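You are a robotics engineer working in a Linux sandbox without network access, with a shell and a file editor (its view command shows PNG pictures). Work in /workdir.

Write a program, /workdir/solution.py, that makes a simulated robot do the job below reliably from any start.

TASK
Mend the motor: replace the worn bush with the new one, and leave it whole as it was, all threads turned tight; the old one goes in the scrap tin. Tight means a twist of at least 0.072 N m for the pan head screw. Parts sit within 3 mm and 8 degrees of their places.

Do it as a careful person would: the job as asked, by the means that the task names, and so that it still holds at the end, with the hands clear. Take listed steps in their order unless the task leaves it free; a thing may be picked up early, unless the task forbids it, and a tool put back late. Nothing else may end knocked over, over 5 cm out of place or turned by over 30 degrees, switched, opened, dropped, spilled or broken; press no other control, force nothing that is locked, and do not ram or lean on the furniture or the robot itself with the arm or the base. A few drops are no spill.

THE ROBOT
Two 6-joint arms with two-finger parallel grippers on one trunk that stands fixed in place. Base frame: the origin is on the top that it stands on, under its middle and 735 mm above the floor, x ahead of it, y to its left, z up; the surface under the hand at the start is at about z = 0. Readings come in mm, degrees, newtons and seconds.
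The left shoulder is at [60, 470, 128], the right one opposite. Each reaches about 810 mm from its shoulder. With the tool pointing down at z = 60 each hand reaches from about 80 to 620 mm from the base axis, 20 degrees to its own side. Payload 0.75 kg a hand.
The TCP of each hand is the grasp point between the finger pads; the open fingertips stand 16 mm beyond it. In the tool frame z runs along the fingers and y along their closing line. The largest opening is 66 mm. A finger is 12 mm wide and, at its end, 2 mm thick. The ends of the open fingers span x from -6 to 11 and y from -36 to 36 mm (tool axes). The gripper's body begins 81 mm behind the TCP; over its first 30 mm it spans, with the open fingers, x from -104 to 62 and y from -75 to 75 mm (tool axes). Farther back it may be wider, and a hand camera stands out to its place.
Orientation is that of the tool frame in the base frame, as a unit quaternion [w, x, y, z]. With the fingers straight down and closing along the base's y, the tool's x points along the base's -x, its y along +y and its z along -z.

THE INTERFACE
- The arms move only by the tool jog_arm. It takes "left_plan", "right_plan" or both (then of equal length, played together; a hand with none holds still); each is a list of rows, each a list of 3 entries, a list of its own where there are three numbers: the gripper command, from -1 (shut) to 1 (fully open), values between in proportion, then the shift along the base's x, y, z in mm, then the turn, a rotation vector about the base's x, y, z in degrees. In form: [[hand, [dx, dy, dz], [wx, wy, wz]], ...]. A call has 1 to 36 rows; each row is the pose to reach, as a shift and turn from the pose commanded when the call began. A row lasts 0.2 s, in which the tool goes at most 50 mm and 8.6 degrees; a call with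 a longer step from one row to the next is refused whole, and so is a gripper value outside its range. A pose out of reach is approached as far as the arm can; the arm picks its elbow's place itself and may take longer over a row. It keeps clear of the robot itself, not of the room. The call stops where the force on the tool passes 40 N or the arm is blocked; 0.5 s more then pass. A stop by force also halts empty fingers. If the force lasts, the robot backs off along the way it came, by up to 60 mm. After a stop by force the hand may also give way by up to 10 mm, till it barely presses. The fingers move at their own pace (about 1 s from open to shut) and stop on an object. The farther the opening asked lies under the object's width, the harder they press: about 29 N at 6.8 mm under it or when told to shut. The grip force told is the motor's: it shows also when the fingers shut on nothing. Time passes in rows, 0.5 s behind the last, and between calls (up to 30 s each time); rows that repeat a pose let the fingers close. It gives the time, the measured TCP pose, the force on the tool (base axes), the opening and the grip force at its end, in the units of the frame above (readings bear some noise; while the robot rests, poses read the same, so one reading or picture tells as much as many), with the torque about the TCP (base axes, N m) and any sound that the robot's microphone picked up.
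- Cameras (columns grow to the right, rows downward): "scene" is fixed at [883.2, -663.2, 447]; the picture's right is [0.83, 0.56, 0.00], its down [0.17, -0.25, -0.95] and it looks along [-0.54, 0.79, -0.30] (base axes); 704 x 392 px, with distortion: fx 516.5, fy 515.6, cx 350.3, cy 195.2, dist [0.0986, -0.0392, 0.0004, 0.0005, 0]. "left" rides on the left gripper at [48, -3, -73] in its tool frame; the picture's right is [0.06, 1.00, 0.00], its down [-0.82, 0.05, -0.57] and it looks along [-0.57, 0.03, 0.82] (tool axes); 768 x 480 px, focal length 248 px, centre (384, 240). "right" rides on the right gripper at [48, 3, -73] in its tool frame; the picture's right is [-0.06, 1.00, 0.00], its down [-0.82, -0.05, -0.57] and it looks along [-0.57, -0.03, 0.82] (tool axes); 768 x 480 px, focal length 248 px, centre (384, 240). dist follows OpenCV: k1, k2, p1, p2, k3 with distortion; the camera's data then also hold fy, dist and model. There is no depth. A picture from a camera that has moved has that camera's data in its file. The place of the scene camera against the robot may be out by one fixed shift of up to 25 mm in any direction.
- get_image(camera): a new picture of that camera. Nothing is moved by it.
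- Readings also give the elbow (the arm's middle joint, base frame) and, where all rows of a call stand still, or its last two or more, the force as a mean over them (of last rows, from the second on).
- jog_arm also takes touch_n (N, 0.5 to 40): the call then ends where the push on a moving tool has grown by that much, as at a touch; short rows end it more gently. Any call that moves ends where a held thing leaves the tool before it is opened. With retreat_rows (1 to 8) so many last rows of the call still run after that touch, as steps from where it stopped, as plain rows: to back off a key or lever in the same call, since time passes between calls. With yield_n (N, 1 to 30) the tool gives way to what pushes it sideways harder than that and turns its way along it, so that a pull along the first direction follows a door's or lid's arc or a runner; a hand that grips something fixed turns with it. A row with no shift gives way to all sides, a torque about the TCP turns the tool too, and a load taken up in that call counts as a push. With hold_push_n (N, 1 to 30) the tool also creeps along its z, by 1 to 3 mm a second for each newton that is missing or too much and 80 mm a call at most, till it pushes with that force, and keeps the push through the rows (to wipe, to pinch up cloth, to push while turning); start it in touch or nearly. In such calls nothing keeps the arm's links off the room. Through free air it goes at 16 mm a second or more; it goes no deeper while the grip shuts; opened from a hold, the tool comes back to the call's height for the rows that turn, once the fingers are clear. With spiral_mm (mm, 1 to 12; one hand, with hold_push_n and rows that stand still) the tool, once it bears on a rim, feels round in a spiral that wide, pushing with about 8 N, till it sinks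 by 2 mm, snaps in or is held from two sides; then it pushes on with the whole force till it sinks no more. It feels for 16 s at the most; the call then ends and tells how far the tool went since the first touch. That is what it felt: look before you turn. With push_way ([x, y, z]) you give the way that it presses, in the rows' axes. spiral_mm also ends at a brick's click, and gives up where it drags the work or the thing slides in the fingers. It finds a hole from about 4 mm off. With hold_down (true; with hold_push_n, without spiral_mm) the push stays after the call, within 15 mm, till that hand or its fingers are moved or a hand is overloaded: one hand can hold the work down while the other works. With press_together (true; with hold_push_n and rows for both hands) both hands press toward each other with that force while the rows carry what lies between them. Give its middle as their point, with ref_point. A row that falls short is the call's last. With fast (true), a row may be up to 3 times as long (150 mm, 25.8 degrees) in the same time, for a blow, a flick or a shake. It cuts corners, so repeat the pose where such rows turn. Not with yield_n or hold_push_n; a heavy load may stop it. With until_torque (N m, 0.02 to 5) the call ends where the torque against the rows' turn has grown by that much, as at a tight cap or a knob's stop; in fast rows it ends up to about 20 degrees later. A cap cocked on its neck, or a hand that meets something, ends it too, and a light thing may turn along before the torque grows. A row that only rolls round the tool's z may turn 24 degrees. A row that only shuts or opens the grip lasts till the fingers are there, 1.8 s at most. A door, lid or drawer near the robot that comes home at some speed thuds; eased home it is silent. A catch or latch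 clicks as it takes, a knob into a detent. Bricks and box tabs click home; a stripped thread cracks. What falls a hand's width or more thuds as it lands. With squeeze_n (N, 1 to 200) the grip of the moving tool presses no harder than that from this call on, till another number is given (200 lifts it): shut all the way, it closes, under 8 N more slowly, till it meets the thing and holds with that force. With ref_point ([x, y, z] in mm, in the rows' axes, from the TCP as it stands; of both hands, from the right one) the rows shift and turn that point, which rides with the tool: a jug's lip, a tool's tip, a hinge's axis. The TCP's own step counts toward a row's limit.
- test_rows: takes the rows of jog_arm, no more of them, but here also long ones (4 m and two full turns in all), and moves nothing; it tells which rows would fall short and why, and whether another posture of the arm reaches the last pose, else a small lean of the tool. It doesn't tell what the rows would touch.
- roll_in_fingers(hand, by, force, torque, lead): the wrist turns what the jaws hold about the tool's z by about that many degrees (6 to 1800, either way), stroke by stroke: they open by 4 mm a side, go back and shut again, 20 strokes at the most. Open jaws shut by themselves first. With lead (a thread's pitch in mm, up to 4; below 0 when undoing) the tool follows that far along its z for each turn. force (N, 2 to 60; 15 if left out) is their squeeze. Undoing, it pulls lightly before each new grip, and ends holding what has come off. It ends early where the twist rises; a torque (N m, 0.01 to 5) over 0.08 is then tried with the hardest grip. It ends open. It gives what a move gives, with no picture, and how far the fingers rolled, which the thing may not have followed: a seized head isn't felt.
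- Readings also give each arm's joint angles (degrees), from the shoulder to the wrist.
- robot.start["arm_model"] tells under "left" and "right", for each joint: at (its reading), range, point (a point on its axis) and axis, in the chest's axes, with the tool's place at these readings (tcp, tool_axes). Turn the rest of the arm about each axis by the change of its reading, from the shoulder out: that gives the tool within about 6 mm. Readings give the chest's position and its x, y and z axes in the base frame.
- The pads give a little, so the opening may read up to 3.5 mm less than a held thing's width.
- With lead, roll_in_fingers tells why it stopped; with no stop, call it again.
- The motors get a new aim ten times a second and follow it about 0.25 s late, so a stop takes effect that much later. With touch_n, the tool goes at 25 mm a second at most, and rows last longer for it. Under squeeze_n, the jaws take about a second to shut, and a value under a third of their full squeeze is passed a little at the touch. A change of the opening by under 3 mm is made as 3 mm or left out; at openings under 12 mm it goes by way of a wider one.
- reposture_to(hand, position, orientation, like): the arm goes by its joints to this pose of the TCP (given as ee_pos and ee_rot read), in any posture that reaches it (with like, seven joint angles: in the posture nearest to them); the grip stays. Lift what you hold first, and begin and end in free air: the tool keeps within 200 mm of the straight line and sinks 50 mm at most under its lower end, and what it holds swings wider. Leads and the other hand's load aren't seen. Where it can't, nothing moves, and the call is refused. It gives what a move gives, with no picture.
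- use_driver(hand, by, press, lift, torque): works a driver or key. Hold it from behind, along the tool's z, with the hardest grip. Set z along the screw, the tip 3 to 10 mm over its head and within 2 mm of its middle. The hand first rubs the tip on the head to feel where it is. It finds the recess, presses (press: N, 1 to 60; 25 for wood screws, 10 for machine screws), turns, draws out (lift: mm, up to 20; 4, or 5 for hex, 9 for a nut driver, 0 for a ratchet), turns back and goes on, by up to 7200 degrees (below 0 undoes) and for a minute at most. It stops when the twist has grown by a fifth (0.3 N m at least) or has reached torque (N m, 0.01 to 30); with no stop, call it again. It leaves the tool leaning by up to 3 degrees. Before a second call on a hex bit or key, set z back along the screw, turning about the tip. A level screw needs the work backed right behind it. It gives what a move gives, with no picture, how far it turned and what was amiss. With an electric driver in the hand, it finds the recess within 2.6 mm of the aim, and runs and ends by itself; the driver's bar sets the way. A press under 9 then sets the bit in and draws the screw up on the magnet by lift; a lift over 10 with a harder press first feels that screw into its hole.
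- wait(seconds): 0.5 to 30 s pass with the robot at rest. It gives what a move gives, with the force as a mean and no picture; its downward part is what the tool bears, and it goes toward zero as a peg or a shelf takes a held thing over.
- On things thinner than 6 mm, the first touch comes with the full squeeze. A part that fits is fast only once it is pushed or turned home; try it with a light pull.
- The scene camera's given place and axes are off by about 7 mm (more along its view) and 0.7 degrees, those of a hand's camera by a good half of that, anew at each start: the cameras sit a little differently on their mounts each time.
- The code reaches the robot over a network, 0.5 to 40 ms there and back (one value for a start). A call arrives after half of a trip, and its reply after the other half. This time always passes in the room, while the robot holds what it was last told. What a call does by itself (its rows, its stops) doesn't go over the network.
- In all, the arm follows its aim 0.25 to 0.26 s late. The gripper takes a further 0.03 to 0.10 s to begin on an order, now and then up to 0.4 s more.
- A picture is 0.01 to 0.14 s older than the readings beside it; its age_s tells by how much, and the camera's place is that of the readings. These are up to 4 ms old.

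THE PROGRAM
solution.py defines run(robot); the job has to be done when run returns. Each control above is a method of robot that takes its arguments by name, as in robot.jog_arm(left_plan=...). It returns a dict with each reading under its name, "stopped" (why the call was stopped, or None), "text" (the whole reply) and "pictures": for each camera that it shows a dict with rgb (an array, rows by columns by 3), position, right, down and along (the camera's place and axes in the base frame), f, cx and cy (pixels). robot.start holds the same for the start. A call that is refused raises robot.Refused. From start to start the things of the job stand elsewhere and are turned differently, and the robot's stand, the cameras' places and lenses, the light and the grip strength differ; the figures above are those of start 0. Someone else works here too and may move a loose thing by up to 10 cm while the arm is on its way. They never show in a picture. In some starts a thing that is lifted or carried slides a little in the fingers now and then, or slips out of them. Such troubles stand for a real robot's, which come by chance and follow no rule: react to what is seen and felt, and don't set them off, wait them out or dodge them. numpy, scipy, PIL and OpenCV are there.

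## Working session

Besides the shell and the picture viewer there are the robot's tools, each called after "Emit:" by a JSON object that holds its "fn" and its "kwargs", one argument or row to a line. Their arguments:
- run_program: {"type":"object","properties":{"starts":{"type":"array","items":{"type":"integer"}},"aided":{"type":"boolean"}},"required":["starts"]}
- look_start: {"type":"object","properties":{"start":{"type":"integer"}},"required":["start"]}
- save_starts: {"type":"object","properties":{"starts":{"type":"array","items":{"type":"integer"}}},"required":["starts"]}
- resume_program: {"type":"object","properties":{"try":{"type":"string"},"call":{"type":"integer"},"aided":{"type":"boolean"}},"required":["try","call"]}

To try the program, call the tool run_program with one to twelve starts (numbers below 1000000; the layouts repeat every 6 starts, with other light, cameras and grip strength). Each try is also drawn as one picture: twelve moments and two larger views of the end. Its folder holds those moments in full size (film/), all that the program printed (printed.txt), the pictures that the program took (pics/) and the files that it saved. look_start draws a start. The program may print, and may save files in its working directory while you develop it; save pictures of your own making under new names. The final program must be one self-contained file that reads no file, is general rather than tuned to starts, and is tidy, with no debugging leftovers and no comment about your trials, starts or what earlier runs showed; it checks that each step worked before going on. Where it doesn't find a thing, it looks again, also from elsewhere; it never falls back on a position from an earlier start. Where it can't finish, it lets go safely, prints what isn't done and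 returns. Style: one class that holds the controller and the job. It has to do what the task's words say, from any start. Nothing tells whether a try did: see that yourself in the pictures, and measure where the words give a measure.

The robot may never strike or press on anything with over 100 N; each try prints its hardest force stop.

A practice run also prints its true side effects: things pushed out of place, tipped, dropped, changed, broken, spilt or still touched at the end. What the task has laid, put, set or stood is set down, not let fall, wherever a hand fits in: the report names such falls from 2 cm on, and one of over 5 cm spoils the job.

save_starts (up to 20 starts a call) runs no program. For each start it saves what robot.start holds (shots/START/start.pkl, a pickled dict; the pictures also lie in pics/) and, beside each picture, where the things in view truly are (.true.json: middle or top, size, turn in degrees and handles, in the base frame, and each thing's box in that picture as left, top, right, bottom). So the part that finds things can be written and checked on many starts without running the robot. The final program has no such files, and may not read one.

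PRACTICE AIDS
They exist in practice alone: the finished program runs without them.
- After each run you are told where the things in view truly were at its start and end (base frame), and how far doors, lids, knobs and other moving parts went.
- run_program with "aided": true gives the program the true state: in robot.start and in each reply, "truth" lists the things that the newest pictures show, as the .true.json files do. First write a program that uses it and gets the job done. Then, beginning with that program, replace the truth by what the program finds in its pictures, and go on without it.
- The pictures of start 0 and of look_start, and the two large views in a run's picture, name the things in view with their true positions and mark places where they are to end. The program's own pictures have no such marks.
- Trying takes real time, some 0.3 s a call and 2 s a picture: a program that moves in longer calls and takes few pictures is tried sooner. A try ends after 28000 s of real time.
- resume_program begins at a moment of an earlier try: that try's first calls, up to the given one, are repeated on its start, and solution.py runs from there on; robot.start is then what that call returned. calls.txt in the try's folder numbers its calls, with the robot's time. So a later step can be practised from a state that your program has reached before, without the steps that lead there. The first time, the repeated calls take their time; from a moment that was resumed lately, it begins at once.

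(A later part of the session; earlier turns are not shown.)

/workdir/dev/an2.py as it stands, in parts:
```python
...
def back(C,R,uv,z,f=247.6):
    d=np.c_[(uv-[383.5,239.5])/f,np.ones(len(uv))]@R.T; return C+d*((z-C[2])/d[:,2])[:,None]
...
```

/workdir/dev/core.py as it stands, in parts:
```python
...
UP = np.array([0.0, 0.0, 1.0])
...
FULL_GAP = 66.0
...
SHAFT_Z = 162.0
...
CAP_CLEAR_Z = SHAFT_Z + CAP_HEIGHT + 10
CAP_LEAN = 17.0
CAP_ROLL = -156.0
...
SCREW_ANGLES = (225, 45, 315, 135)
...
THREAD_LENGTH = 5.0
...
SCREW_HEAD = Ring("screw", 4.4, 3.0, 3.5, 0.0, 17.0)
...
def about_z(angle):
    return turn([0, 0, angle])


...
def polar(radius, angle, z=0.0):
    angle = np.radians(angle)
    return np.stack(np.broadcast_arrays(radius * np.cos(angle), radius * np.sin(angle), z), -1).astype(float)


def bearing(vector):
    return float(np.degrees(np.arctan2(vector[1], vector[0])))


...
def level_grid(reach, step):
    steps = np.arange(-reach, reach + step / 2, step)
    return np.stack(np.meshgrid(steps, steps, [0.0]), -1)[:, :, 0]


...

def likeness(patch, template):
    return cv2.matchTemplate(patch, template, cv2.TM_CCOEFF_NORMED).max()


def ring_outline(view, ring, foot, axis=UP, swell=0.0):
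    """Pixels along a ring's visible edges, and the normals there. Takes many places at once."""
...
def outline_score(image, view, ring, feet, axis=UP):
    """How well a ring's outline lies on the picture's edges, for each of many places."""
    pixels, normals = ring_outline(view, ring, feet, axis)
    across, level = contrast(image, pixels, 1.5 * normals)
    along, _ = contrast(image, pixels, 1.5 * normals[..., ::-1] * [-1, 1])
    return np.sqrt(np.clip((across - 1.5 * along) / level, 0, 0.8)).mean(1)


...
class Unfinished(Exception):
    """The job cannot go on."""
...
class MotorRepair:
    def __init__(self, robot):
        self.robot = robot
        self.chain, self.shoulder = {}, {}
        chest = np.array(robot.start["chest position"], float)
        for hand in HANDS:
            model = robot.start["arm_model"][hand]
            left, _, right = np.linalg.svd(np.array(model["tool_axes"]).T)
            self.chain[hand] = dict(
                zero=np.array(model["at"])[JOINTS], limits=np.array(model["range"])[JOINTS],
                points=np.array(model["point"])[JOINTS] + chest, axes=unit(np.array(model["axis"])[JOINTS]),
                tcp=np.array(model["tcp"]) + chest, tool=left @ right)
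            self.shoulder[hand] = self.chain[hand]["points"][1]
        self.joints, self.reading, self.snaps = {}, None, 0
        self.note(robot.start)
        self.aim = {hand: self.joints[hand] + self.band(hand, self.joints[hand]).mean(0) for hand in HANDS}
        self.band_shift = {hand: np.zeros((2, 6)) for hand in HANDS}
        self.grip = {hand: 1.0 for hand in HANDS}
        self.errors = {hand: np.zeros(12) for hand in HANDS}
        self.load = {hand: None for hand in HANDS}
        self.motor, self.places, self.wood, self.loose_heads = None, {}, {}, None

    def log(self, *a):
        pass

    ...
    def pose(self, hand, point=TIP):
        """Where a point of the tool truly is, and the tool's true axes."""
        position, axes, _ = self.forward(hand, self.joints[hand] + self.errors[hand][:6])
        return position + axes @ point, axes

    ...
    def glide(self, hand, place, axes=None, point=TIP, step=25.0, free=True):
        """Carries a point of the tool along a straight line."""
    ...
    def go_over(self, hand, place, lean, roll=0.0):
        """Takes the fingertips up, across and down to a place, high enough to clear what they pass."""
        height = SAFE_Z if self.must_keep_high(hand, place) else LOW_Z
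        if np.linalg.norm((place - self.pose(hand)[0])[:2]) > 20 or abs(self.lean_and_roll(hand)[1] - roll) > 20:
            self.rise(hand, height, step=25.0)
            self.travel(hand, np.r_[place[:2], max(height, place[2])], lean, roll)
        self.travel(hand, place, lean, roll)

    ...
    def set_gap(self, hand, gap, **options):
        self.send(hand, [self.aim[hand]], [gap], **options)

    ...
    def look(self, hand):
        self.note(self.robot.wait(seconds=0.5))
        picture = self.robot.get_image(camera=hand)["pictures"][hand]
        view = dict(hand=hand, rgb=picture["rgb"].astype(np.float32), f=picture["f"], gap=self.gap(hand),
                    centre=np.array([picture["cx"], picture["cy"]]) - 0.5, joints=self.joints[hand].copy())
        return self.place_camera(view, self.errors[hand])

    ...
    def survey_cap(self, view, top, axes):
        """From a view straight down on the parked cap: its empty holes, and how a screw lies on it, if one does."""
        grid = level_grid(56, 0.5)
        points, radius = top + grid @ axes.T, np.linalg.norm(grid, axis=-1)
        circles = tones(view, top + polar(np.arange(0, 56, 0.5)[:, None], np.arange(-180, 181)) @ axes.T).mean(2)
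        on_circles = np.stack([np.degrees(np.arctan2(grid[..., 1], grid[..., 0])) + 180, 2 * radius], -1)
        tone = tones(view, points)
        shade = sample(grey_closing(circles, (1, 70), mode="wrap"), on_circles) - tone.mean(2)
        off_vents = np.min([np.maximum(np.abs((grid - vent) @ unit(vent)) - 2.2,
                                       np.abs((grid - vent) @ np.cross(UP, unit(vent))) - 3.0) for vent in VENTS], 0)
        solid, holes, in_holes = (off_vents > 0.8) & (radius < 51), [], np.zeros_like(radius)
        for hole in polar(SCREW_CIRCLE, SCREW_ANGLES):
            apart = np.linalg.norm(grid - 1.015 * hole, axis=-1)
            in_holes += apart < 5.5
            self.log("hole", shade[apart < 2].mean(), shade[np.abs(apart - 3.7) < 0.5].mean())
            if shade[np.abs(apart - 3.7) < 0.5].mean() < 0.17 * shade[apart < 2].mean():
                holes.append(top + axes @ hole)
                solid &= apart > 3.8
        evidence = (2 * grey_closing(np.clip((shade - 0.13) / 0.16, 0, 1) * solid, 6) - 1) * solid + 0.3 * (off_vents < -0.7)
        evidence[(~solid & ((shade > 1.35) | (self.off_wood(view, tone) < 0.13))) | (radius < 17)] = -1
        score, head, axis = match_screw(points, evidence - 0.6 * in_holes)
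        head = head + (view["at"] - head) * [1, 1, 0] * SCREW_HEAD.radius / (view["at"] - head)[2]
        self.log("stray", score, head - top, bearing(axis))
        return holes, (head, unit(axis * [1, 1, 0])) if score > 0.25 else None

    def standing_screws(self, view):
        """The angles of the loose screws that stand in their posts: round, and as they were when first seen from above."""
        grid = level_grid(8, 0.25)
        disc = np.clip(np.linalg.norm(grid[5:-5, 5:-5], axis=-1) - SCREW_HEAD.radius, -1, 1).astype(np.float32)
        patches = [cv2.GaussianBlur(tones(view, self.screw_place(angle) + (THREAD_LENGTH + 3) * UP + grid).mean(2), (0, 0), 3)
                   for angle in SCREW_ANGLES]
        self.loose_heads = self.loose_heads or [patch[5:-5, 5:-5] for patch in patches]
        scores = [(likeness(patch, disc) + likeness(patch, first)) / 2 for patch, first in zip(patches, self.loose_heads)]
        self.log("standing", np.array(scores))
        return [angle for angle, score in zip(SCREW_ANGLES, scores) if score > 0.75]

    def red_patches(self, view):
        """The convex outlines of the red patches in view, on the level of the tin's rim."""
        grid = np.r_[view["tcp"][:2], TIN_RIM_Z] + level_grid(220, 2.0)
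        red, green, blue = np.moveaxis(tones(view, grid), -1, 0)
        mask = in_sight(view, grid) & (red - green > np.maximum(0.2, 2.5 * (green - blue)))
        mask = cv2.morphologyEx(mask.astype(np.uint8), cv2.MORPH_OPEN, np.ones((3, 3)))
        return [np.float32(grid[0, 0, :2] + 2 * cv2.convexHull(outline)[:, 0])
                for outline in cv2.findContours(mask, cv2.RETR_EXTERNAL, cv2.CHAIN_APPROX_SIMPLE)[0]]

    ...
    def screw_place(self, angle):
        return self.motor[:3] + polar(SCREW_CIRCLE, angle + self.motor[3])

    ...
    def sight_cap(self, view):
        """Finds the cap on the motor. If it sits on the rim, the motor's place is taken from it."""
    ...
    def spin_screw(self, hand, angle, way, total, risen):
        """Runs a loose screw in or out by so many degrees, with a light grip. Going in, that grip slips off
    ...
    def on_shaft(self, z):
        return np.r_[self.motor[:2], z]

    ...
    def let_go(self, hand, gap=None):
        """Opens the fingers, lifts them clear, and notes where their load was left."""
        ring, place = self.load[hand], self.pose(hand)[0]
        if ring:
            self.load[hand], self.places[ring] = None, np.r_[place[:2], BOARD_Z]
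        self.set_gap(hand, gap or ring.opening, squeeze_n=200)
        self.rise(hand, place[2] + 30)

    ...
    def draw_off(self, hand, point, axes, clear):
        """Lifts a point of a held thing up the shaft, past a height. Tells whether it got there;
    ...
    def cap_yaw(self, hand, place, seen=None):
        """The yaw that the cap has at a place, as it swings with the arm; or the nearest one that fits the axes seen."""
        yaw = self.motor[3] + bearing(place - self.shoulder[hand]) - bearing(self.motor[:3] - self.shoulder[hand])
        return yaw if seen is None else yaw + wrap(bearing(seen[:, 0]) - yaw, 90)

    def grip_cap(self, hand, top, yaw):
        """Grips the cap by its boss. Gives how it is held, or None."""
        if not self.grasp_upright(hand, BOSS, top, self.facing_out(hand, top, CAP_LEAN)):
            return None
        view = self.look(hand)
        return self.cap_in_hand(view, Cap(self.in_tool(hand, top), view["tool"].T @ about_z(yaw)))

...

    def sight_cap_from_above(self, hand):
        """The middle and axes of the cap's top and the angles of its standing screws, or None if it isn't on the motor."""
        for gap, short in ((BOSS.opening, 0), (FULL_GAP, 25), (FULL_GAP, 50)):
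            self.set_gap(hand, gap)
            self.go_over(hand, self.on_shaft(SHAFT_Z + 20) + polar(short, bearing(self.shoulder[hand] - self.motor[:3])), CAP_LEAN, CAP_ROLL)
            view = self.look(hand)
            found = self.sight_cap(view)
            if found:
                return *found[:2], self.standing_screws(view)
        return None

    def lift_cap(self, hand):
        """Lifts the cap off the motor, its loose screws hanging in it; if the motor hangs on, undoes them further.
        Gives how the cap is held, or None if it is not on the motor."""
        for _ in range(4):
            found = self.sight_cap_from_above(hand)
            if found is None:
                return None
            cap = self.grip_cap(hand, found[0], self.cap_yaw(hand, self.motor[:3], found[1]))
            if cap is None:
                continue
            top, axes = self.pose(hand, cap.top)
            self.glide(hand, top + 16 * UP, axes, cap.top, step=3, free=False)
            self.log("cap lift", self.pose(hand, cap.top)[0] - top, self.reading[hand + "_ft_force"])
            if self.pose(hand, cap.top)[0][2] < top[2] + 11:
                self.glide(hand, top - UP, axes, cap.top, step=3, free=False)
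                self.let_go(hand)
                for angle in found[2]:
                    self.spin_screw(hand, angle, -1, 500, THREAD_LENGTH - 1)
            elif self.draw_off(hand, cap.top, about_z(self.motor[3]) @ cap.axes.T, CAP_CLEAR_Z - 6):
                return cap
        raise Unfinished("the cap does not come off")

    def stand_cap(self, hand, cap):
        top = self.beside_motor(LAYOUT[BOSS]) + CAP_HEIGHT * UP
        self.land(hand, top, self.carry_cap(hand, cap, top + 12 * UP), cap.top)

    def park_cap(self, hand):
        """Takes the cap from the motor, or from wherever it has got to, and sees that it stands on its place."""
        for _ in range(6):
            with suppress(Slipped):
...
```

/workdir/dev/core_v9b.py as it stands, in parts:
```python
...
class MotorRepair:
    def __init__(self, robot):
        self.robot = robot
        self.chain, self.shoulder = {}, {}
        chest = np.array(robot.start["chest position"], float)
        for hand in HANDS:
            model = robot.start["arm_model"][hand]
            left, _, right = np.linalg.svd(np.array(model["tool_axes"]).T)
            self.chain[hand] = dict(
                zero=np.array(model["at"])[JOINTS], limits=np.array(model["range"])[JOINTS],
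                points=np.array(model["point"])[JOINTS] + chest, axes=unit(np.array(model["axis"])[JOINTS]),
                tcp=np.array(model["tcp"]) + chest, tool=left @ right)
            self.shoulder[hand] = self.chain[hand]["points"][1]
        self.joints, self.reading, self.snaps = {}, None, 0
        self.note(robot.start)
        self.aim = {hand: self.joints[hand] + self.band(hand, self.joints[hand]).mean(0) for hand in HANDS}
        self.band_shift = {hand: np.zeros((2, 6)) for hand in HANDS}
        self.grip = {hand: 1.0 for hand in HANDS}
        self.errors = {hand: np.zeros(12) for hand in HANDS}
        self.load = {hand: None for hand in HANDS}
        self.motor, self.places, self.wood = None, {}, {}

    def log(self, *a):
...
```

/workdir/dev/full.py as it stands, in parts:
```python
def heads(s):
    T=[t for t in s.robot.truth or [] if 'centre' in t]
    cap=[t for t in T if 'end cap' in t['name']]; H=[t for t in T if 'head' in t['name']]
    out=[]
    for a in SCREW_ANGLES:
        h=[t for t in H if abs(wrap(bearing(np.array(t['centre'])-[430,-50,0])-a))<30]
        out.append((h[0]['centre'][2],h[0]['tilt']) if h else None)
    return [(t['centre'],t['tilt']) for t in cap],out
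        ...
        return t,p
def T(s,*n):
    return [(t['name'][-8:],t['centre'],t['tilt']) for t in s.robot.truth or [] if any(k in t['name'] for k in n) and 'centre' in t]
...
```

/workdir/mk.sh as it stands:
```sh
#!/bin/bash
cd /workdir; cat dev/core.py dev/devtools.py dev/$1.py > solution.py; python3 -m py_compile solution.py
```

```bash
cd /workdir && python3 - <<'E'
p='dev/core.py'; s=open(p).read()
def rep(a,b):
    global s
    assert s.count(a)==1,(s.count(a),a)
    s=s.replace(a,b)
a=s.index('    def standing_screws('); b=s.index('    def red_patches(')
s=s[:a]+'''    def head_outlines(self, view):
        """How plainly the round head of a loose screw is seen over each post."""
        image, head = cv2.GaussianBlur(view["rgb"], (0, 0), 0.7), SCREW_HEAD._replace(bore=SCREW_HEAD.radius)
        feet = THREAD_LENGTH * UP + level_grid(1.5, 0.25).reshape(-1, 3)
        return [outline_score(image, view, head, self.screw_place(angle) + feet).max() for angle in SCREW_ANGLES]

'''+s[b:]
a=s.index('    def sight_cap_from_above('); b=s.index('    def stand_cap(')
s=s[:a]+'''    def sight_cap_from_above(self, hand):
        """The middle and axes of the cap's top, or None if it isn't on the motor. Also gives the angles of the
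        screws that stand in their posts: their heads show about as plainly as when they had just been undone."""
        self.set_gap(hand, FULL_GAP)
        outlines = []
        for short in (25, 0, 12, 50):
            self.go_over(hand, self.on_shaft(SHAFT_Z + 20) + polar(short, bearing(self.shoulder[hand] - self.motor[:3])), CAP_LEAN, CAP_ROLL)
            view = self.look(hand)
            found = self.sight_cap(view)
            if found:
                outlines.append(self.head_outlines(view))
            if len(outlines) == 2:
                self.plain_head = self.plain_head or np.mean(outlines)
                self.log("standing", *(np.array(outlines) / self.plain_head), self.plain_head)
                return *found[:2], np.compress(np.mean(outlines, 0) > 0.72 * self.plain_head, SCREW_ANGLES)
        return None

    def lift_cap(self, hand):
        """Lifts the cap off the motor, its loose screws hanging in it. Gives how it is held, or None if it is not there.
        A screw that has dropped back into its post may catch the thread, so a second lift begins with undoing them."""
        for _ in range(5):
            found = self.sight_cap_from_above(hand)
            if found and self.screws_may_hold:
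                for angle in found[2]:
                    with suppress(Unfinished):
                        self.spin_screw(hand, angle, -1, 450, THREAD_LENGTH - 1)
                found = self.sight_cap_from_above(hand)
            if found is None:
                return None
            cap = self.grip_cap(hand, found[0], self.cap_yaw(hand, self.motor[:3], found[1]))
            self.screws_may_hold = cap is not None
            if cap:
                top, axes = self.pose(hand, cap.top)
                self.glide(hand, top + 16 * UP, axes, cap.top, step=3, free=False)
                self.log("cap lift", self.pose(hand, cap.top)[0] - top, self.reading[hand + "_ft_force"])
                if self.pose(hand, cap.top)[0][2] < top[2] + 11:
                    self.glide(hand, top - UP, axes, cap.top, step=3, free=False)
                    self.let_go(hand)
                elif self.draw_off(hand, cap.top, about_z(self.motor[3]) @ cap.axes.T, CAP_CLEAR_Z - 6):
                    return cap
        raise Unfinished("the cap does not come off")

'''+s[b:]
rep('''self.motor, self.places, self.wood, self.loose_heads = None, {}, {}, None''','''self.motor, self.places, self.wood = None, {}, {}
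        self.plain_head, self.screws_may_hold = None, False''')
rep('''def likeness(patch, template):
    return cv2.matchTemplate(patch, template, cv2.TM_CCOEFF_NORMED).max()


''','')
rep('''if score > 0.25 else None''','''if score > (0.22 if holes else 0.31) else None''')
open(p,'w').write(s)
E
grep -n likeness dev/core.py; grep -h "cap lift" runs/0{56,57,59,64,65,66}_*/log.txt | sed 's/.*cap lift//' | tr -d '[],' | awk '{printf "%.0f/%.0f ",$3,$6}'; echo; awk -F'[][ ]' '$2>=691 && $2<=765' runs/066_start155/log.txt | cut -c1-140 | grep -v "view\|brought\|posts"
```

```text
9/-11 15/-3 17/-3 15/-3 19/-4 16/-3 12/-4 20/-2 18/-2 16/-3 18/-3 16/-3 19/-3 16/-3 18/-2 17/-2 17/-3 17/-2 16/-2 18/-2 18/-4 17/-2 14/-2 16/-2 15/-3 16/-3 19/-3 16/-2 19/-3 14/-3 16/-2 15/-3 15/-3 14/-3 16/-2 19/-3 16/-3 21/-3 17/-3 15/-2 18/-2 15/-3 22/-2 14/-3 16/-2 15/-1 15/-3 18/-2 17/-2 18/-3 15/-2 14/-2 18/-3 15/-3 15/-4 14/-3 19/-3 18/-4 20/-3 15/-3 17/-2 19/-2 18/-3 20/-2 16/-3 18/-3 18/-4 18/-3 16/-3 20/-3 21/-3 21/-2 17/-3 21/-3 15/-3 17/-2 20/-4 19/-3 15/-3 15/-2 18/-3 21/-3 8/-11 16/-3 13/-4 14/-3 22/-3 19/-2 20/-4 17/-3 20/-2 19/-3 23/-2 10/-11 15/-3 
[691 1252s] ring felt ring [ 374.31 -328.47   12.  ] 0.67 1.0 [0.01 0.22] -0.5 1.0
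[691 1252s] fallen felt ring 0.71 [ 373.9  -328.96   12.  ] [0. 0. 1.]
[694 1256s] settled 1 [-0.65 -0.05  0.05  0.43 -0.12 -0.11]
[698 1260s] settled 3 [ 0.21 -0.58  0.77 -0.12 -0.81 -0.29]
[701 1262s] took felt ring [ 4.74 -0.   18.71] [ 4.27 -0.15 18.86] 0.89 19.6 5.0
[705 1270s] in hand felt ring [-1.41 -1.47 -0.  ] [-1.61 -1.9  -0.01] [-1.45 -3.14 -0.08] 0.91
[705 1270s] AGAIN felt ring
[710 1279s] set down felt ring [ 1.13  0.5  -0.26] [-0.9, -0.8, 8.1]
[716 1284s] ring felt ring [ 372.8 -329.5   12. ] 0.67 1.0 [0.01 0.21] -0.49 1.0
[716 1284s] fallen felt ring 0.74 [ 372.68 -329.75   12.  ] [0. 0. 1.]
[719 1288s] settled 1 [ 0.24  0.41  0.94 -0.13 -0.12  0.23]
[722 1291s] settled 2 [ 0.3   0.44 -0.05  0.1  -0.14  0.25]
[725 1294s] took felt ring [ 4.59 -0.   19.55] [ 3.34 -0.17 19.95] 0.84 20.4 2.2
[729 1301s] in hand felt ring [-1.3  -1.39  0.  ] [-1.49 -1.71 -0.01] [-1.33 -2.25 -0.05] 0.96
[729 1301s] AGAIN felt ring
[733 1310s] set down felt ring [ 0.43 -0.93 -1.96] [-0.7, -2.2, 7.1]
[739 1316s] ring felt ring [ 372.62 -330.04   12.  ] 0.67 1.0 [0.01 0.22] -0.49 1.0
[739 1316s] fallen felt ring 0.73 [ 372.35 -330.3    12.  ] [0. 0. 1.]
[742 1320s] settled 1 [ 0.9   0.35  0.58 -0.4  -0.39  0.16]
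[743 1321s] settled 0 [ 0.27  0.39  0.82 -0.41 -0.34  0.72]
[746 1324s] took felt ring [ 3.56 -0.   17.92] [ 3.5  -0.06 17.94] 0.85 19.6 4.9
[750 1332s] in hand felt ring [ 0.33  0.36 -0.  ] [ 0.12 -0.01 -0.01] [-1.5  -2.62 -0.06] 0.89
[756 1338s] settled 5 [-0.17 -0.41 -0.52  0.11  0.2   0.74]
[757 1339s] pressing 0.8 [0.45 0.27 0.62] [3.4, 5.7, 1.5] 19.6
[758 1342s] pressing 1.2 [ 0.31  0.16 -2.03] [3.3, 5.6, -0.4] 19.6
[760 1345s] pressing 0.6 [ 0.95  1.27 -3.87] [-0.4, 0.6, 7.8] 19.6
[765 1350s] SEATED felt ring [-0.1  -0.07  1.91] 0.85 0
[765 1350s] CHECKPOINT on1 call 765
[765 1350s] TRUTH [('new bush', [429.0, -49.0, 90.0], 0), ('elt ring', [429.0, -49.0, 104.0], 0), (' slinger', [374.0, -200.0, 16.0], 0), ('
```

```bash
cd /workdir && python3 - <<'E'
p='dev/core.py'; s=open(p).read()
a='''                if self.pose(hand, cap.top)[0][2] < top[2] + 11:
'''
b='''                if self.pose(hand, cap.top)[0][2] < top[2] + 9 or self.reading[hand + "_ft_force"][2] < -7:
'''
assert s.count(a)==1
s=s.replace(a,b)
s=s.replace('''        A screw that has dropped back into its post may catch the thread, so a second lift begins with undoing them."""''','''        If the motor's weight hangs on, puts it back. Screws that have dropped back into their posts may catch
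        the thread, so any further lift begins with undoing them."""''')
open(p,'w').write(s)
s=open('dev/full.py').read()
s=s.replace("def T(s,*n):",'''    again=2
    def seat_cap(s,hand,cap):
        ok=super().seat_cap(hand,cap); s.log('SEAT',ok,heads(s))
        if ok and s.again: s.again-=1; return False
        return ok
def T(s,*n):''')
open('dev/exp39.py','w').write(s)
E
./mk.sh exp39; cp dev/core.py dev/core_v12.py
```

```text
(no output)
```

```bash
cd /workdir && for f in runs/0{56,57,59,64,65,66}_*/log.txt; do grep -H -E "\] (SLIPPED|LOST)" $f | grep -v "screw" | cut -c6-110; done; grep -c . /dev/null; for f in runs/0{56,57,59}_*/log.txt; do grep -H -A1 "left the tool" $f | grep -E "drawn|brought|cap lift|LOST" | cut -c6-120; done | head -20
```

```text
056_start1/log.txt:[647 1248s] LOST on shaft bush retainer
056_start12/log.txt:[522 1003s] LOST on shaft bush retainer
056_start14/log.txt:[547 1074s] LOST on shaft bush retainer
056_start14/log.txt:[569 1099s] LOST on shaft bush retainer
056_start14/log.txt:[591 1124s] LOST on shaft bush retainer
056_start22/log.txt:[517 1004s] LOST on shaft bush retainer
056_start25/log.txt:[512 1008s] LOST on shaft bush retainer
056_start25/log.txt:[534 1031s] LOST on shaft bush retainer
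056_start25/log.txt:[556 1054s] LOST on shaft bush retainer
056_start25/log.txt:[578 1077s] LOST on shaft bush retainer
056_start33/log.txt:[589 1086s] LOST on shaft bush retainer
056_start33/log.txt:[612 1111s] LOST on shaft bush retainer
056_start33/log.txt:[638 1139s] LOST on shaft bush retainer
056_start8/log.txt:[521 1049s] LOST on shaft bush retainer
056_start8/log.txt:[543 1074s] LOST on shaft bush retainer
056_start8/log.txt:[565 1100s] LOST on shaft bush retainer
056_start8/log.txt:[589 1127s] LOST on shaft bush retainer
057_start103/log.txt:[532 1046s] LOST on shaft bush retainer
057_start105/log.txt:[510 985s] LOST on shaft cap's boss
059_start113/log.txt:[532 1055s] LOST bush retainer [ 385.5  -262.12   62.99]
059_start114/log.txt:[774 1312s] LOST cap's boss [ 478.53 -279.75  132.5 ]
059_start115/log.txt:[484 958s] LOST on shaft cap's boss
059_start118/log.txt:[517 995s] LOST on shaft oil slinger
064_start129/log.txt:[811 1343s] SLIPPED oil slinger [439.54 -45.62 125.49] 13.0
064_start131/log.txt:[574 1085s] SLIPPED worn bush [428.99 -49.37 170.27] 7.6
066_start144/log.txt:[540 1023s] SLIPPED felt ring [431.76 -48.33 150.49] 7.7
0
057_start103/log.txt-[532 1046s] drawn bush retainer [ -0.83  -0.3  -22.21] 7.6
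057_start105/log.txt-[510 985s] drawn cap's boss [-1.24 -0.84  9.98] 0.0
059_start113/log.txt-[532 1055s] LOST bush retainer [ 385.5  -262.12   62.99]
059_start114/log.txt-[774 1312s] LOST cap's boss [ 478.53 -279.75  132.5 ]
059_start115/log.txt-[484 958s] drawn cap's boss [ -2.03  -0.59 -34.71] 0.0
059_start118/log.txt-[517 995s] drawn oil slinger [  2.86   3.71 -33.61] 7.9
```

Emit:
{"fn": "run_program", "kwargs": {
  "starts": [156,157,158,159,160,161,162,163,164,165,166,167],
  "aided": true
}}

```text
start 156: the program ran to its end; ended at 2965 s after 1792 calls; force stops 0; side effects: none; picture: runs/067_start156/film.png
truly, at the start (base frame, mm): new bush middle [480.0, 100.0, 22.0], turned 90.0 degrees; vented end cap middle [430.0, -50.0, 104.0], turned 90.0 degrees; pan head screw middle [405.0, -75.0, 110.0], turned 90.0 degrees; pan head screw middle [455.0, -75.0, 110.0], turned 90.0 degrees; pan head screw middle [455.0, -25.0, 110.0], turned 90.0 degrees; scrap tin top [390.0, 250.0, 16.0], turned 90.0 degrees; motor leaflet middle [170.0, -113.0, 133.0], turned 88.0 degrees; customer motor middle [415.0, -50.0, 87.0], turned 90.0 degrees; scrap tin middle [390.0, 250.0, 23.0], turned 90.0 degrees; motor service board middle [460.0, -50.0, 19.0], turned 90.0 degrees; service screwdriver middle [560.0, 240.0, 27.0], turned -90.0 degrees
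truly, at the end (base frame, mm): vented end cap middle [430.0, -49.0, 103.0], turned 90.0 degrees; pan head screw middle [403.0, -24.0, 110.0], turned 22.0 degrees; pan head screw middle [403.0, -74.0, 110.0], turned 163.0 degrees; pan head screw middle [454.0, -74.0, 110.0], turned 88.0 degrees; pan head screw middle [454.0, -23.0, 110.0], turned -38.0 degrees; worn bush middle [393.0, 250.0, 26.0], turned 123.0 degrees; scrap tin top [390.0, 250.0, 16.0], turned 90.0 degrees; scrap tin middle [390.0, 250.0, 23.0], turned 90.0 degrees; service screwdriver middle [560.0, 240.0, 27.0], turned -90.0 degrees; customer motor middle [414.0, -49.0, 87.0], turned 90.0 degrees; motor leaflet middle [170.0, -113.0, 133.0], turned 88.0 degrees; motor service board middle [460.0, -50.0, 19.0], turned 90.0 degrees

start 157: the program ran to its end; ended at 3070 s after 1853 calls; force stops 0; side effects: none; picture: runs/067_start157/film.png
truly, at the start (base frame, mm): new bush middle [480.0, 100.0, 22.0], turned 90.0 degrees; oil slinger middle [430.0, -50.0, 114.0], turned 90.0 degrees; vented end cap middle [430.0, -50.0, 104.0], turned 90.0 degrees; bush retainer middle [430.0, -50.0, 95.0], turned 90.0 degrees; pan head screw middle [405.0, -24.0, 110.0], turned 90.0 degrees; pan head screw middle [405.0, -75.0, 110.0], turned 90.0 degrees; pan head screw middle [455.0, -75.0, 110.0], turned 90.0 degrees; pan head screw middle [455.0, -24.0, 110.0], turned 90.0 degrees; scrap tin top [390.0, 250.0, 16.0], turned 90.0 degrees; motor leaflet middle [164.0, -117.0, 133.0], turned 90.0 degrees; customer motor middle [415.0, -50.0, 87.0], turned 90.0 degrees; motor service board middle [460.0, -50.0, 19.0], turned 90.0 degrees; scrap tin middle [390.0, 250.0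, 23.0], turned 90.0 degrees; service screwdriver middle [560.0, 240.0, 27.0], turned -90.0 degrees
truly, at the end (base frame, mm): oil slinger middle [428.0, -49.0, 114.0], turned 89.0 degrees; vented end cap middle [428.0, -50.0, 103.0], turned 90.0 degrees; bush retainer middle [428.0, -50.0, 95.0], turned 93.0 degrees; pan head screw middle [402.0, -24.0, 110.0], turned 9.0 degrees; pan head screw middle [402.0, -75.0, 110.0], turned 161.0 degrees; pan head screw middle [453.0, -75.0, 110.0], turned 111.0 degrees; pan head screw middle [453.0, -24.0, 110.0], turned -23.0 degrees; worn bush middle [390.0, 251.0, 26.0], turned 122.0 degrees; scrap tin top [390.0, 250.0, 16.0], turned 90.0 degrees; scrap tin middle [390.0, 250.0, 23.0], turned 90.0 degrees; service screwdriver middle [560.0, 240.0, 27.0], turned -90.0 degrees; customer motor middle [413.0, -50.0, 87.0], turned 90.0 degrees; motor leaflet middle [164.0, -117.0, 133.0], turned 90.0 degrees; motor service board middle [460.0, -50.0, 19.0], turned 90.0 degrees

start 158: the program ran to its end; ended at 3103 s after 1800 calls; force stops 0; side effects: none; picture: runs/067_start158/film.png
truly, at the start (base frame, mm): new bush middle [480.0, 100.0, 22.0], turned 90.0 degrees; oil slinger middle [430.0, -50.0, 114.0], turned 90.0 degrees; vented end cap middle [430.0, -50.0, 104.0], turned 90.0 degrees; bush retainer middle [430.0, -50.0, 95.0], turned 90.0 degrees; pan head screw middle [405.0, -24.0, 110.0], turned 90.0 degrees; pan head screw middle [405.0, -75.0, 110.0], turned 90.0 degrees; pan head screw middle [455.0, -75.0, 110.0], turned 90.0 degrees; pan head screw middle [455.0, -24.0, 110.0], turned 90.0 degrees; scrap tin top [390.0, 250.0, 16.0], turned 90.0 degrees; motor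 leaflet middle [175.0, -35.0, 133.0], turned 88.0 degrees; customer motor middle [415.0, -50.0, 87.0], turned 90.0 degrees; scrap tin middle [390.0, 250.0, 23.0], turned 90.0 degrees; motor service board middle [460.0, -50.0, 19.0], turned 90.0 degrees; service screwdriver middle [560.0, 240.0, 27.0], turned -90.0 degrees
truly, at the end (base frame, mm): oil slinger middle [428.0, -49.0, 114.0], turned 86.0 degrees; vented end cap middle [429.0, -49.0, 103.0], turned 90.0 degrees; pan head screw middle [402.0, -24.0, 110.0], turned 10.0 degrees; pan head screw middle [402.0, -75.0, 110.0], turned -38.0 degrees; pan head screw middle [453.0, -74.0, 110.0], turned 178.0 degrees; pan head screw middle [453.0, -23.0, 110.0], turned -92.0 degrees; worn bush middle [391.0, 250.0, 26.0], turned 124.0 degrees; scrap tin top [390.0, 250.0, 16.0], turned 90.0 degrees; scrap tin middle [390.0, 250.0, 23.0], turned 90.0 degrees; service screwdriver middle [560.0, 240.0, 27.0], turned -90.0 degrees; customer motor middle [413.0, -49.0, 87.0], turned 90.0 degrees; motor service board middle [460.0, -50.0, 19.0], turned 90.0 degrees; motor leaflet middle [175.0, -35.0, 133.0], turned 88.0 degrees

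start 159: the program ran to its end; ended at 3550 s after 2101 calls; force stops 0; side effects: none; picture: runs/067_start159/film.png
truly, at the start (base frame, mm): new bush middle [480.0, 100.0, 22.0], turned 90.0 degrees; vented end cap middle [430.0, -50.0, 104.0], turned 90.0 degrees; pan head screw middle [405.0, -75.0, 110.0], turned 90.0 degrees; scrap tin top [390.0, 250.0, 16.0], turned 90.0 degrees; scrap tin middle [390.0, 250.0, 23.0], turned 90.0 degrees; motor leaflet middle [180.0, -73.0, 133.0], turned 88.0 degrees; customer motor middle [415.0, -50.0, 87.0], turned 90.0 degrees; service screwdriver middle [560.0, 240.0, 27.0], turned -90.0 degrees; motor service board middle [460.0, -50.0, 19.0], turned 90.0 degrees
truly, at the end (base frame, mm): vented end cap middle [428.0, -50.0, 103.0], turned 90.0 degrees; pan head screw middle [402.0, -24.0, 110.0], turned -94.0 degrees; pan head screw middle [402.0, -75.0, 110.0], turned -27.0 degrees; pan head screw middle [453.0, -75.0, 110.0], turned 102.0 degrees; pan head screw middle [453.0, -24.0, 110.0], turned 2.0 degrees; worn bush middle [391.0, 252.0, 26.0], turned 123.0 degrees; scrap tin top [390.0, 250.0, 16.0], turned 90.0 degrees; scrap tin middle [390.0, 250.0, 23.0], turned 90.0 degrees; service screwdriver middle [560.0, 240.0, 27.0], turned -90.0 degrees; customer motor middle [413.0, -49.0, 87.0], turned 90.0 degrees; motor leaflet middle [180.0, -73.0, 133.0], turned 88.0 degrees; motor service board middle [460.0, -50.0, 19.0], turned 90.0 degrees

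start 160: the program ran to its end; ended at 3271 s after 1931 calls; force stops 0; side effects: none; picture: runs/067_start160/film.png
truly, at the start (base frame, mm): new bush middle [480.0, 100.0, 22.0], turned 90.0 degrees; oil slinger middle [430.0, -50.0, 114.0], turned 90.0 degrees; vented end cap middle [430.0, -50.0, 104.0], turned 90.0 degrees; bush retainer middle [430.0, -50.0, 95.0], turned 90.0 degrees; pan head screw middle [405.0, -24.0, 110.0], turned 90.0 degrees; pan head screw middle [405.0, -75.0, 110.0], turned 90.0 degrees; pan head screw middle [455.0, -75.0, 110.0], turned 90.0 degrees; pan head screw middle [455.0, -24.0, 110.0], turned 90.0 degrees; scrap tin top [390.0, 250.0, 16.0], turned 90.0 degrees; motor leaflet middle [167.0, -18.0, 133.0], turned 88.0 degrees; scrap tin middle [390.0, 250.0, 23.0], turned 90.0 degrees; customer motor middle [415.0, -50.0, 87.0], turned 90.0 degrees; service screwdriver middle [560.0, 240.0, 27.0], turned -90.0 degrees; motor service board middle [460.0, -50.0, 19.0], turned 90.0 degrees
truly, at the end (base frame, mm): oil slinger middle [428.0, -50.0, 114.0], turned 82.0 degrees; vented end cap middle [429.0, -49.0, 103.0], turned 90.0 degrees; pan head screw middle [403.0, -24.0, 110.0], turned -108.0 degrees; pan head screw middle [403.0, -75.0, 110.0], turned 121.0 degrees; pan head screw middle [454.0, -75.0, 110.0], turned -62.0 degrees; pan head screw middle [454.0, -24.0, 110.0], turned -30.0 degrees; worn bush middle [391.0, 250.0, 26.0], turned 121.0 degrees; scrap tin top [390.0, 250.0, 16.0], turned 90.0 degrees; scrap tin middle [390.0, 250.0, 23.0], turned 90.0 degrees; service screwdriver middle [560.0, 240.0, 27.0], turned -90.0 degrees; customer motor middle [413.0, -49.0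, 87.0], turned 90.0 degrees; motor service board middle [460.0, -50.0, 19.0], turned 90.0 degrees; motor leaflet middle [167.0, -18.0, 133.0], turned 88.0 degrees

start 161: the program ran to its end; ended at 3068 s after 1823 calls; force stops 0; side effects: none; picture: runs/067_start161/film.png
truly, at the start (base frame, mm): new bush middle [480.0, 100.0, 22.0], turned 90.0 degrees; oil slinger middle [430.0, -50.0, 114.0], turned 90.0 degrees; vented end cap middle [430.0, -50.0, 104.0], turned 90.0 degrees; bush retainer middle [430.0, -50.0, 95.0], turned 90.0 degrees; pan head screw middle [405.0, -75.0, 110.0], turned 90.0 degrees; pan head screw middle [455.0, -75.0, 110.0], turned 90.0 degrees; pan head screw middle [455.0, -24.0, 110.0], turned 90.0 degrees; scrap tin top [390.0, 250.0, 16.0], turned 90.0 degrees; motor leaflet middle [173.0, -116.0, 133.0], turned 89.0 degrees; customer motor middle [415.0, -50.0, 87.0], turned 90.0 degrees; scrap tin middle [390.0, 250.0, 23.0], turned 90.0 degrees; motor service board middle [460.0, -50.0, 19.0], turned 90.0 degrees; service screwdriver middle [560.0, 240.0, 27.0], turned -90.0 degrees
truly, at the end (base frame, mm): vented end cap middle [429.0, -49.0, 103.0], turned 89.0 degrees; pan head screw middle [404.0, -24.0, 110.0], turned -5.0 degrees; pan head screw middle [404.0, -75.0, 110.0], turned -166.0 degrees; pan head screw middle [455.0, -75.0, 110.0], turned -158.0 degrees; pan head screw middle [455.0, -24.0, 110.0], turned -90.0 degrees; worn bush middle [391.0, 252.0, 26.0], turned 124.0 degrees; scrap tin top [390.0, 250.0, 16.0], turned 90.0 degrees; scrap tin middle [390.0, 250.0, 23.0], turned 90.0 degrees; service screwdriver middle [560.0, 240.0, 27.0], turned -90.0 degrees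; customer motor middle [414.0, -49.0, 87.0], turned 90.0 degrees; motor leaflet middle [173.0, -116.0, 133.0], turned 89.0 degrees; motor service board middle [460.0, -50.0, 19.0], turned 90.0 degrees

start 162: the program ran to its end; ended at 3113 s after 1873 calls; force stops 0; side effects: none; picture: runs/067_start162/film.png
truly, at the start (base frame, mm): new bush middle [480.0, 100.0, 22.0], turned 90.0 degrees; oil slinger middle [430.0, -50.0, 114.0], turned 90.0 degrees; vented end cap middle [430.0, -50.0, 104.0], turned 90.0 degrees; pan head screw middle [405.0, -25.0, 110.0], turned 90.0 degrees; pan head screw middle [405.0, -75.0, 110.0], turned 90.0 degrees; pan head screw middle [455.0, -75.0, 110.0], turned 90.0 degrees; pan head screw middle [455.0, -25.0, 110.0], turned 90.0 degrees; scrap tin top [390.0, 250.0, 16.0], turned 90.0 degrees; motor leaflet middle [170.0, -113.0, 133.0], turned 88.0 degrees; customer motor middle [415.0, -50.0, 87.0], turned 90.0 degrees; scrap tin middle [390.0, 250.0, 23.0], turned 90.0 degrees; motor service board middle [460.0, -50.0, 19.0], turned 90.0 degrees; service screwdriver middle [560.0, 240.0, 27.0], turned -90.0 degrees
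truly, at the end (base frame, mm): oil slinger middle [427.0, -49.0, 114.0], turned 81.0 degrees; vented end cap middle [428.0, -49.0, 103.0], turned 90.0 degrees; pan head screw middle [402.0, -24.0, 110.0], turned -110.0 degrees; pan head screw middle [402.0, -75.0, 110.0], turned 178.0 degrees; pan head screw middle [453.0, -74.0, 110.0], turned -48.0 degrees; pan head screw middle [453.0, -23.0, 110.0], turned -160.0 degrees; worn bush middle [390.0, 250.0, 26.0], turned 128.0 degrees; scrap tin top [390.0, 250.0, 16.0], turned 90.0 degrees; scrap tin middle [390.0, 250.0, 23.0], turned 90.0 degrees; service screwdriver middle [560.0, 240.0, 27.0], turned -90.0 degrees; customer motor middle [412.0, -49.0, 87.0], turned 90.0 degrees; motor leaflet middle [170.0, -113.0, 133.0], turned 88.0 degrees; motor service board middle [460.0, -50.0, 19.0], turned 90.0 degrees

start 163: the program ran to its end; ended at 3161 s after 1898 calls; force stops 0; side effects: none; picture: runs/067_start163/film.png
truly, at the start (base frame, mm): new bush middle [480.0, 100.0, 22.0], turned 90.0 degrees; vented end cap middle [430.0, -50.0, 104.0], turned 90.0 degrees; pan head screw middle [405.0, -25.0, 110.0], turned 90.0 degrees; pan head screw middle [405.0, -75.0, 110.0], turned 90.0 degrees; pan head screw middle [455.0, -75.0, 110.0], turned 90.0 degrees; pan head screw middle [455.0, -25.0, 110.0], turned 90.0 degrees; scrap tin top [390.0, 250.0, 16.0], turned 90.0 degrees; motor leaflet middle [164.0, -117.0, 133.0], turned 90.0 degrees; customer motor middle [415.0, -50.0, 87.0], turned 90.0 degrees; scrap tin middle [390.0, 250.0, 23.0], turned 90.0 degrees; motor service board middle [460.0, -50.0, 19.0], turned 90.0 degrees; service screwdriver middle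 [560.0, 240.0, 27.0], turned -90.0 degrees
truly, at the end (base frame, mm): vented end cap middle [429.0, -49.0, 103.0], turned 90.0 degrees; pan head screw middle [402.0, -24.0, 110.0], turned -51.0 degrees; pan head screw middle [403.0, -75.0, 110.0], turned -118.0 degrees; pan head screw middle [454.0, -74.0, 110.0], turned -17.0 degrees; pan head screw middle [453.0, -23.0, 110.0], turned 1.0 degrees; worn bush middle [392.0, 250.0, 26.0], turned 123.0 degrees; scrap tin top [390.0, 250.0, 16.0], turned 90.0 degrees; scrap tin middle [390.0, 250.0, 23.0], turned 90.0 degrees; service screwdriver middle [560.0, 240.0, 27.0], turned -90.0 degrees; customer motor middle [413.0, -49.0, 87.0], turned 90.0 degrees; motor leaflet middle [164.0, -117.0, 133.0], turned 90.0 degrees; motor service board middle [460.0, -50.0, 19.0], turned 90.0 degrees

start 164: the program ran to its end; ended at 3292 s after 1949 calls; force stops 0; side effects: none; picture: runs/067_start164/film.png
truly, at the start (base frame, mm): new bush middle [480.0, 100.0, 22.0], turned 90.0 degrees; oil slinger middle [430.0, -50.0, 114.0], turned 90.0 degrees; vented end cap middle [430.0, -50.0, 104.0], turned 90.0 degrees; bush retainer middle [430.0, -50.0, 95.0], turned 90.0 degrees; pan head screw middle [405.0, -24.0, 110.0], turned 90.0 degrees; pan head screw middle [405.0, -75.0, 110.0], turned 90.0 degrees; pan head screw middle [455.0, -75.0, 110.0], turned 90.0 degrees; pan head screw middle [455.0, -24.0, 110.0], turned 90.0 degrees; scrap tin top [390.0, 250.0, 16.0], turned 90.0 degrees; motor leaflet middle [175.0, -35.0, 133.0], turned 88.0 degrees; scrap tin middle [390.0, 250.0, 23.0], turned 90.0 degrees; customer motor middle [415.0, -50.0, 87.0], turned 90.0 degrees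; motor service board middle [460.0, -50.0, 19.0], turned 90.0 degrees; service screwdriver middle [560.0, 240.0, 27.0], turned -90.0 degrees
truly, at the end (base frame, mm): oil slinger middle [427.0, -49.0, 114.0], turned 83.0 degrees; vented end cap middle [428.0, -49.0, 103.0], turned 90.0 degrees; pan head screw middle [401.0, -24.0, 110.0], turned 62.0 degrees; pan head screw middle [402.0, -75.0, 110.0], turned 52.0 degrees; pan head screw middle [453.0, -74.0, 110.0], turned 103.0 degrees; pan head screw middle [452.0, -23.0, 110.0], turned -87.0 degrees; worn bush middle [392.0, 249.0, 26.0], turned 103.0 degrees; scrap tin top [390.0, 250.0, 16.0], turned 90.0 degrees; scrap tin middle [390.0, 250.0, 23.0], turned 90.0 degrees; service screwdriver middle [560.0, 240.0, 27.0], turned -90.0 degrees; customer motor middle [412.0, -49.0, 87.0], turned 90.0 degrees; motor service board middle [460.0, -50.0, 19.0], turned 90.0 degrees; motor leaflet middle [175.0, -35.0, 133.0], turned 88.0 degrees

start 165: the program ran to its end; ended at 3629 s after 2193 calls; force stops 0; side effects: none; picture: runs/067_start165/film.png
truly, at the start (base frame, mm): new bush middle [480.0, 100.0, 22.0], turned 90.0 degrees; vented end cap middle [430.0, -50.0, 104.0], turned 90.0 degrees; pan head screw middle [405.0, -75.0, 110.0], turned 90.0 degrees; pan head screw middle [455.0, -75.0, 110.0], turned 90.0 degrees; pan head screw middle [455.0, -25.0, 110.0], turned 90.0 degrees; scrap tin top [390.0, 250.0, 16.0], turned 90.0 degrees; motor leaflet middle [180.0, -73.0, 133.0], turned 88.0 degrees; customer motor middle [415.0, -50.0, 87.0], turned 90.0 degrees; scrap tin middle [390.0, 250.0, 23.0], turned 90.0 degrees; motor service board middle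 [460.0, -50.0, 19.0], turned 90.0 degrees; service screwdriver middle [560.0, 240.0, 27.0], turned -90.0 degrees
truly, at the end (base frame, mm): vented end cap middle [427.0, -49.0, 103.0], turned 90.0 degrees; pan head screw middle [401.0, -24.0, 110.0], turned -145.0 degrees; pan head screw middle [402.0, -75.0, 110.0], turned -93.0 degrees; pan head screw middle [453.0, -74.0, 110.0], turned -87.0 degrees; pan head screw middle [452.0, -24.0, 110.0], turned 114.0 degrees; worn bush middle [391.0, 252.0, 26.0], turned 124.0 degrees; scrap tin top [390.0, 250.0, 16.0], turned 90.0 degrees; scrap tin middle [390.0, 250.0, 23.0], turned 90.0 degrees; service screwdriver middle [560.0, 240.0, 27.0], turned -90.0 degrees; customer motor middle [412.0, -49.0, 87.0], turned 90.0 degrees; motor leaflet middle [180.0, -73.0, 133.0], turned 88.0 degrees; motor service board middle [460.0, -50.0, 19.0], turned 90.0 degrees

start 166: the program ran to its end; ended at 3044 s after 1803 calls; force stops 0; side effects: none; picture: runs/067_start166/film.png
truly, at the start (base frame, mm): new bush middle [480.0, 100.0, 22.0], turned 90.0 degrees; oil slinger middle [430.0, -50.0, 114.0], turned 90.0 degrees; vented end cap middle [430.0, -50.0, 104.0], turned 90.0 degrees; bush retainer middle [430.0, -50.0, 95.0], turned 90.0 degrees; pan head screw middle [405.0, -25.0, 110.0], turned 90.0 degrees; pan head screw middle [405.0, -75.0, 110.0], turned 90.0 degrees; pan head screw middle [455.0, -75.0, 110.0], turned 90.0 degrees; pan head screw middle [455.0, -25.0, 110.0], turned 90.0 degrees; scrap tin top [390.0, 250.0, 16.0], turned 90.0 degrees; customer motor middle [415.0, -50.0, 87.0], turned 90.0 degrees; motor leaflet middle [167.0, -18.0, 133.0], turned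 88.0 degrees; scrap tin middle [390.0, 250.0, 23.0], turned 90.0 degrees; motor service board middle [460.0, -50.0, 19.0], turned 90.0 degrees; service screwdriver middle [560.0, 240.0, 27.0], turned -90.0 degrees
truly, at the end (base frame, mm): oil slinger middle [428.0, -49.0, 114.0], turned 84.0 degrees; vented end cap middle [429.0, -48.0, 103.0], turned 90.0 degrees; pan head screw middle [403.0, -24.0, 110.0], turned 66.0 degrees; pan head screw middle [403.0, -75.0, 110.0], turned -160.0 degrees; pan head screw middle [454.0, -75.0, 110.0], turned 103.0 degrees; pan head screw middle [454.0, -24.0, 110.0], turned 134.0 degrees; worn bush middle [391.0, 249.0, 26.0], turned 121.0 degrees; scrap tin top [390.0, 250.0, 16.0], turned 90.0 degrees; scrap tin middle [390.0, 250.0, 23.0], turned 90.0 degrees; service screwdriver middle [560.0, 240.0, 27.0], turned -90.0 degrees; customer motor middle [413.0, -49.0, 87.0], turned 90.0 degrees; motor service board middle [460.0, -50.0, 19.0], turned 90.0 degrees; motor leaflet middle [167.0, -18.0, 133.0], turned 88.0 degrees

start 167: the program ran to its end; ended at 3025 s after 1788 calls; force stops 0; side effects: none; picture: runs/067_start167/film.png
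truly, at the start (base frame, mm): new bush middle [480.0, 100.0, 22.0], turned 90.0 degrees; oil slinger middle [430.0, -50.0, 114.0], turned 90.0 degrees; vented end cap middle [430.0, -50.0, 104.0], turned 90.0 degrees; bush retainer middle [430.0, -50.0, 95.0], turned 90.0 degrees; pan head screw middle [405.0, -24.0, 110.0], turned 90.0 degrees; pan head screw middle [405.0, -75.0, 110.0], turned 90.0 degrees; pan head screw middle [455.0, -75.0, 110.0], turned 90.0 degrees; pan head screw middle [455.0, -24.0, 110.0], turned 90.0 degrees; scrap tin top [390.0, 250.0, 16.0], turned 90.0 degrees; motor leaflet middle [173.0, -116.0, 133.0], turned 89.0 degrees; customer motor middle [415.0, -50.0, 87.0], turned 90.0 degrees; scrap tin middle [390.0, 250.0, 23.0], turned 90.0 degrees; motor service board middle [460.0, -50.0, 19.0], turned 90.0 degrees; service screwdriver middle [560.0, 240.0, 27.0], turned -90.0 degrees
truly, at the end (base frame, mm): oil slinger middle [429.0, -50.0, 114.0], turned 85.0 degrees; vented end cap middle [428.0, -50.0, 103.0], turned 90.0 degrees; bush retainer middle [429.0, -50.0, 95.0], turned 97.0 degrees; pan head screw middle [404.0, -25.0, 110.0], turned -143.0 degrees; pan head screw middle [403.0, -75.0, 110.0], turned -178.0 degrees; pan head screw middle [454.0, -76.0, 110.0], turned 78.0 degrees; pan head screw middle [455.0, -25.0, 110.0], turned 130.0 degrees; worn bush middle [389.0, 250.0, 26.0], turned 122.0 degrees; scrap tin top [390.0, 250.0, 16.0], turned 90.0 degrees; scrap tin middle [390.0, 250.0, 23.0], turned 90.0 degrees; service screwdriver middle [560.0, 240.0, 27.0], turned -90.0 degrees; customer motor middle [414.0, -50.0, 87.0], turned 90.0 degrees; motor leaflet middle [173.0, -116.0, 133.0], turned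 89.0 degrees; motor service board middle [460.0, -50.0, 19.0], turned 90.0 degrees
```

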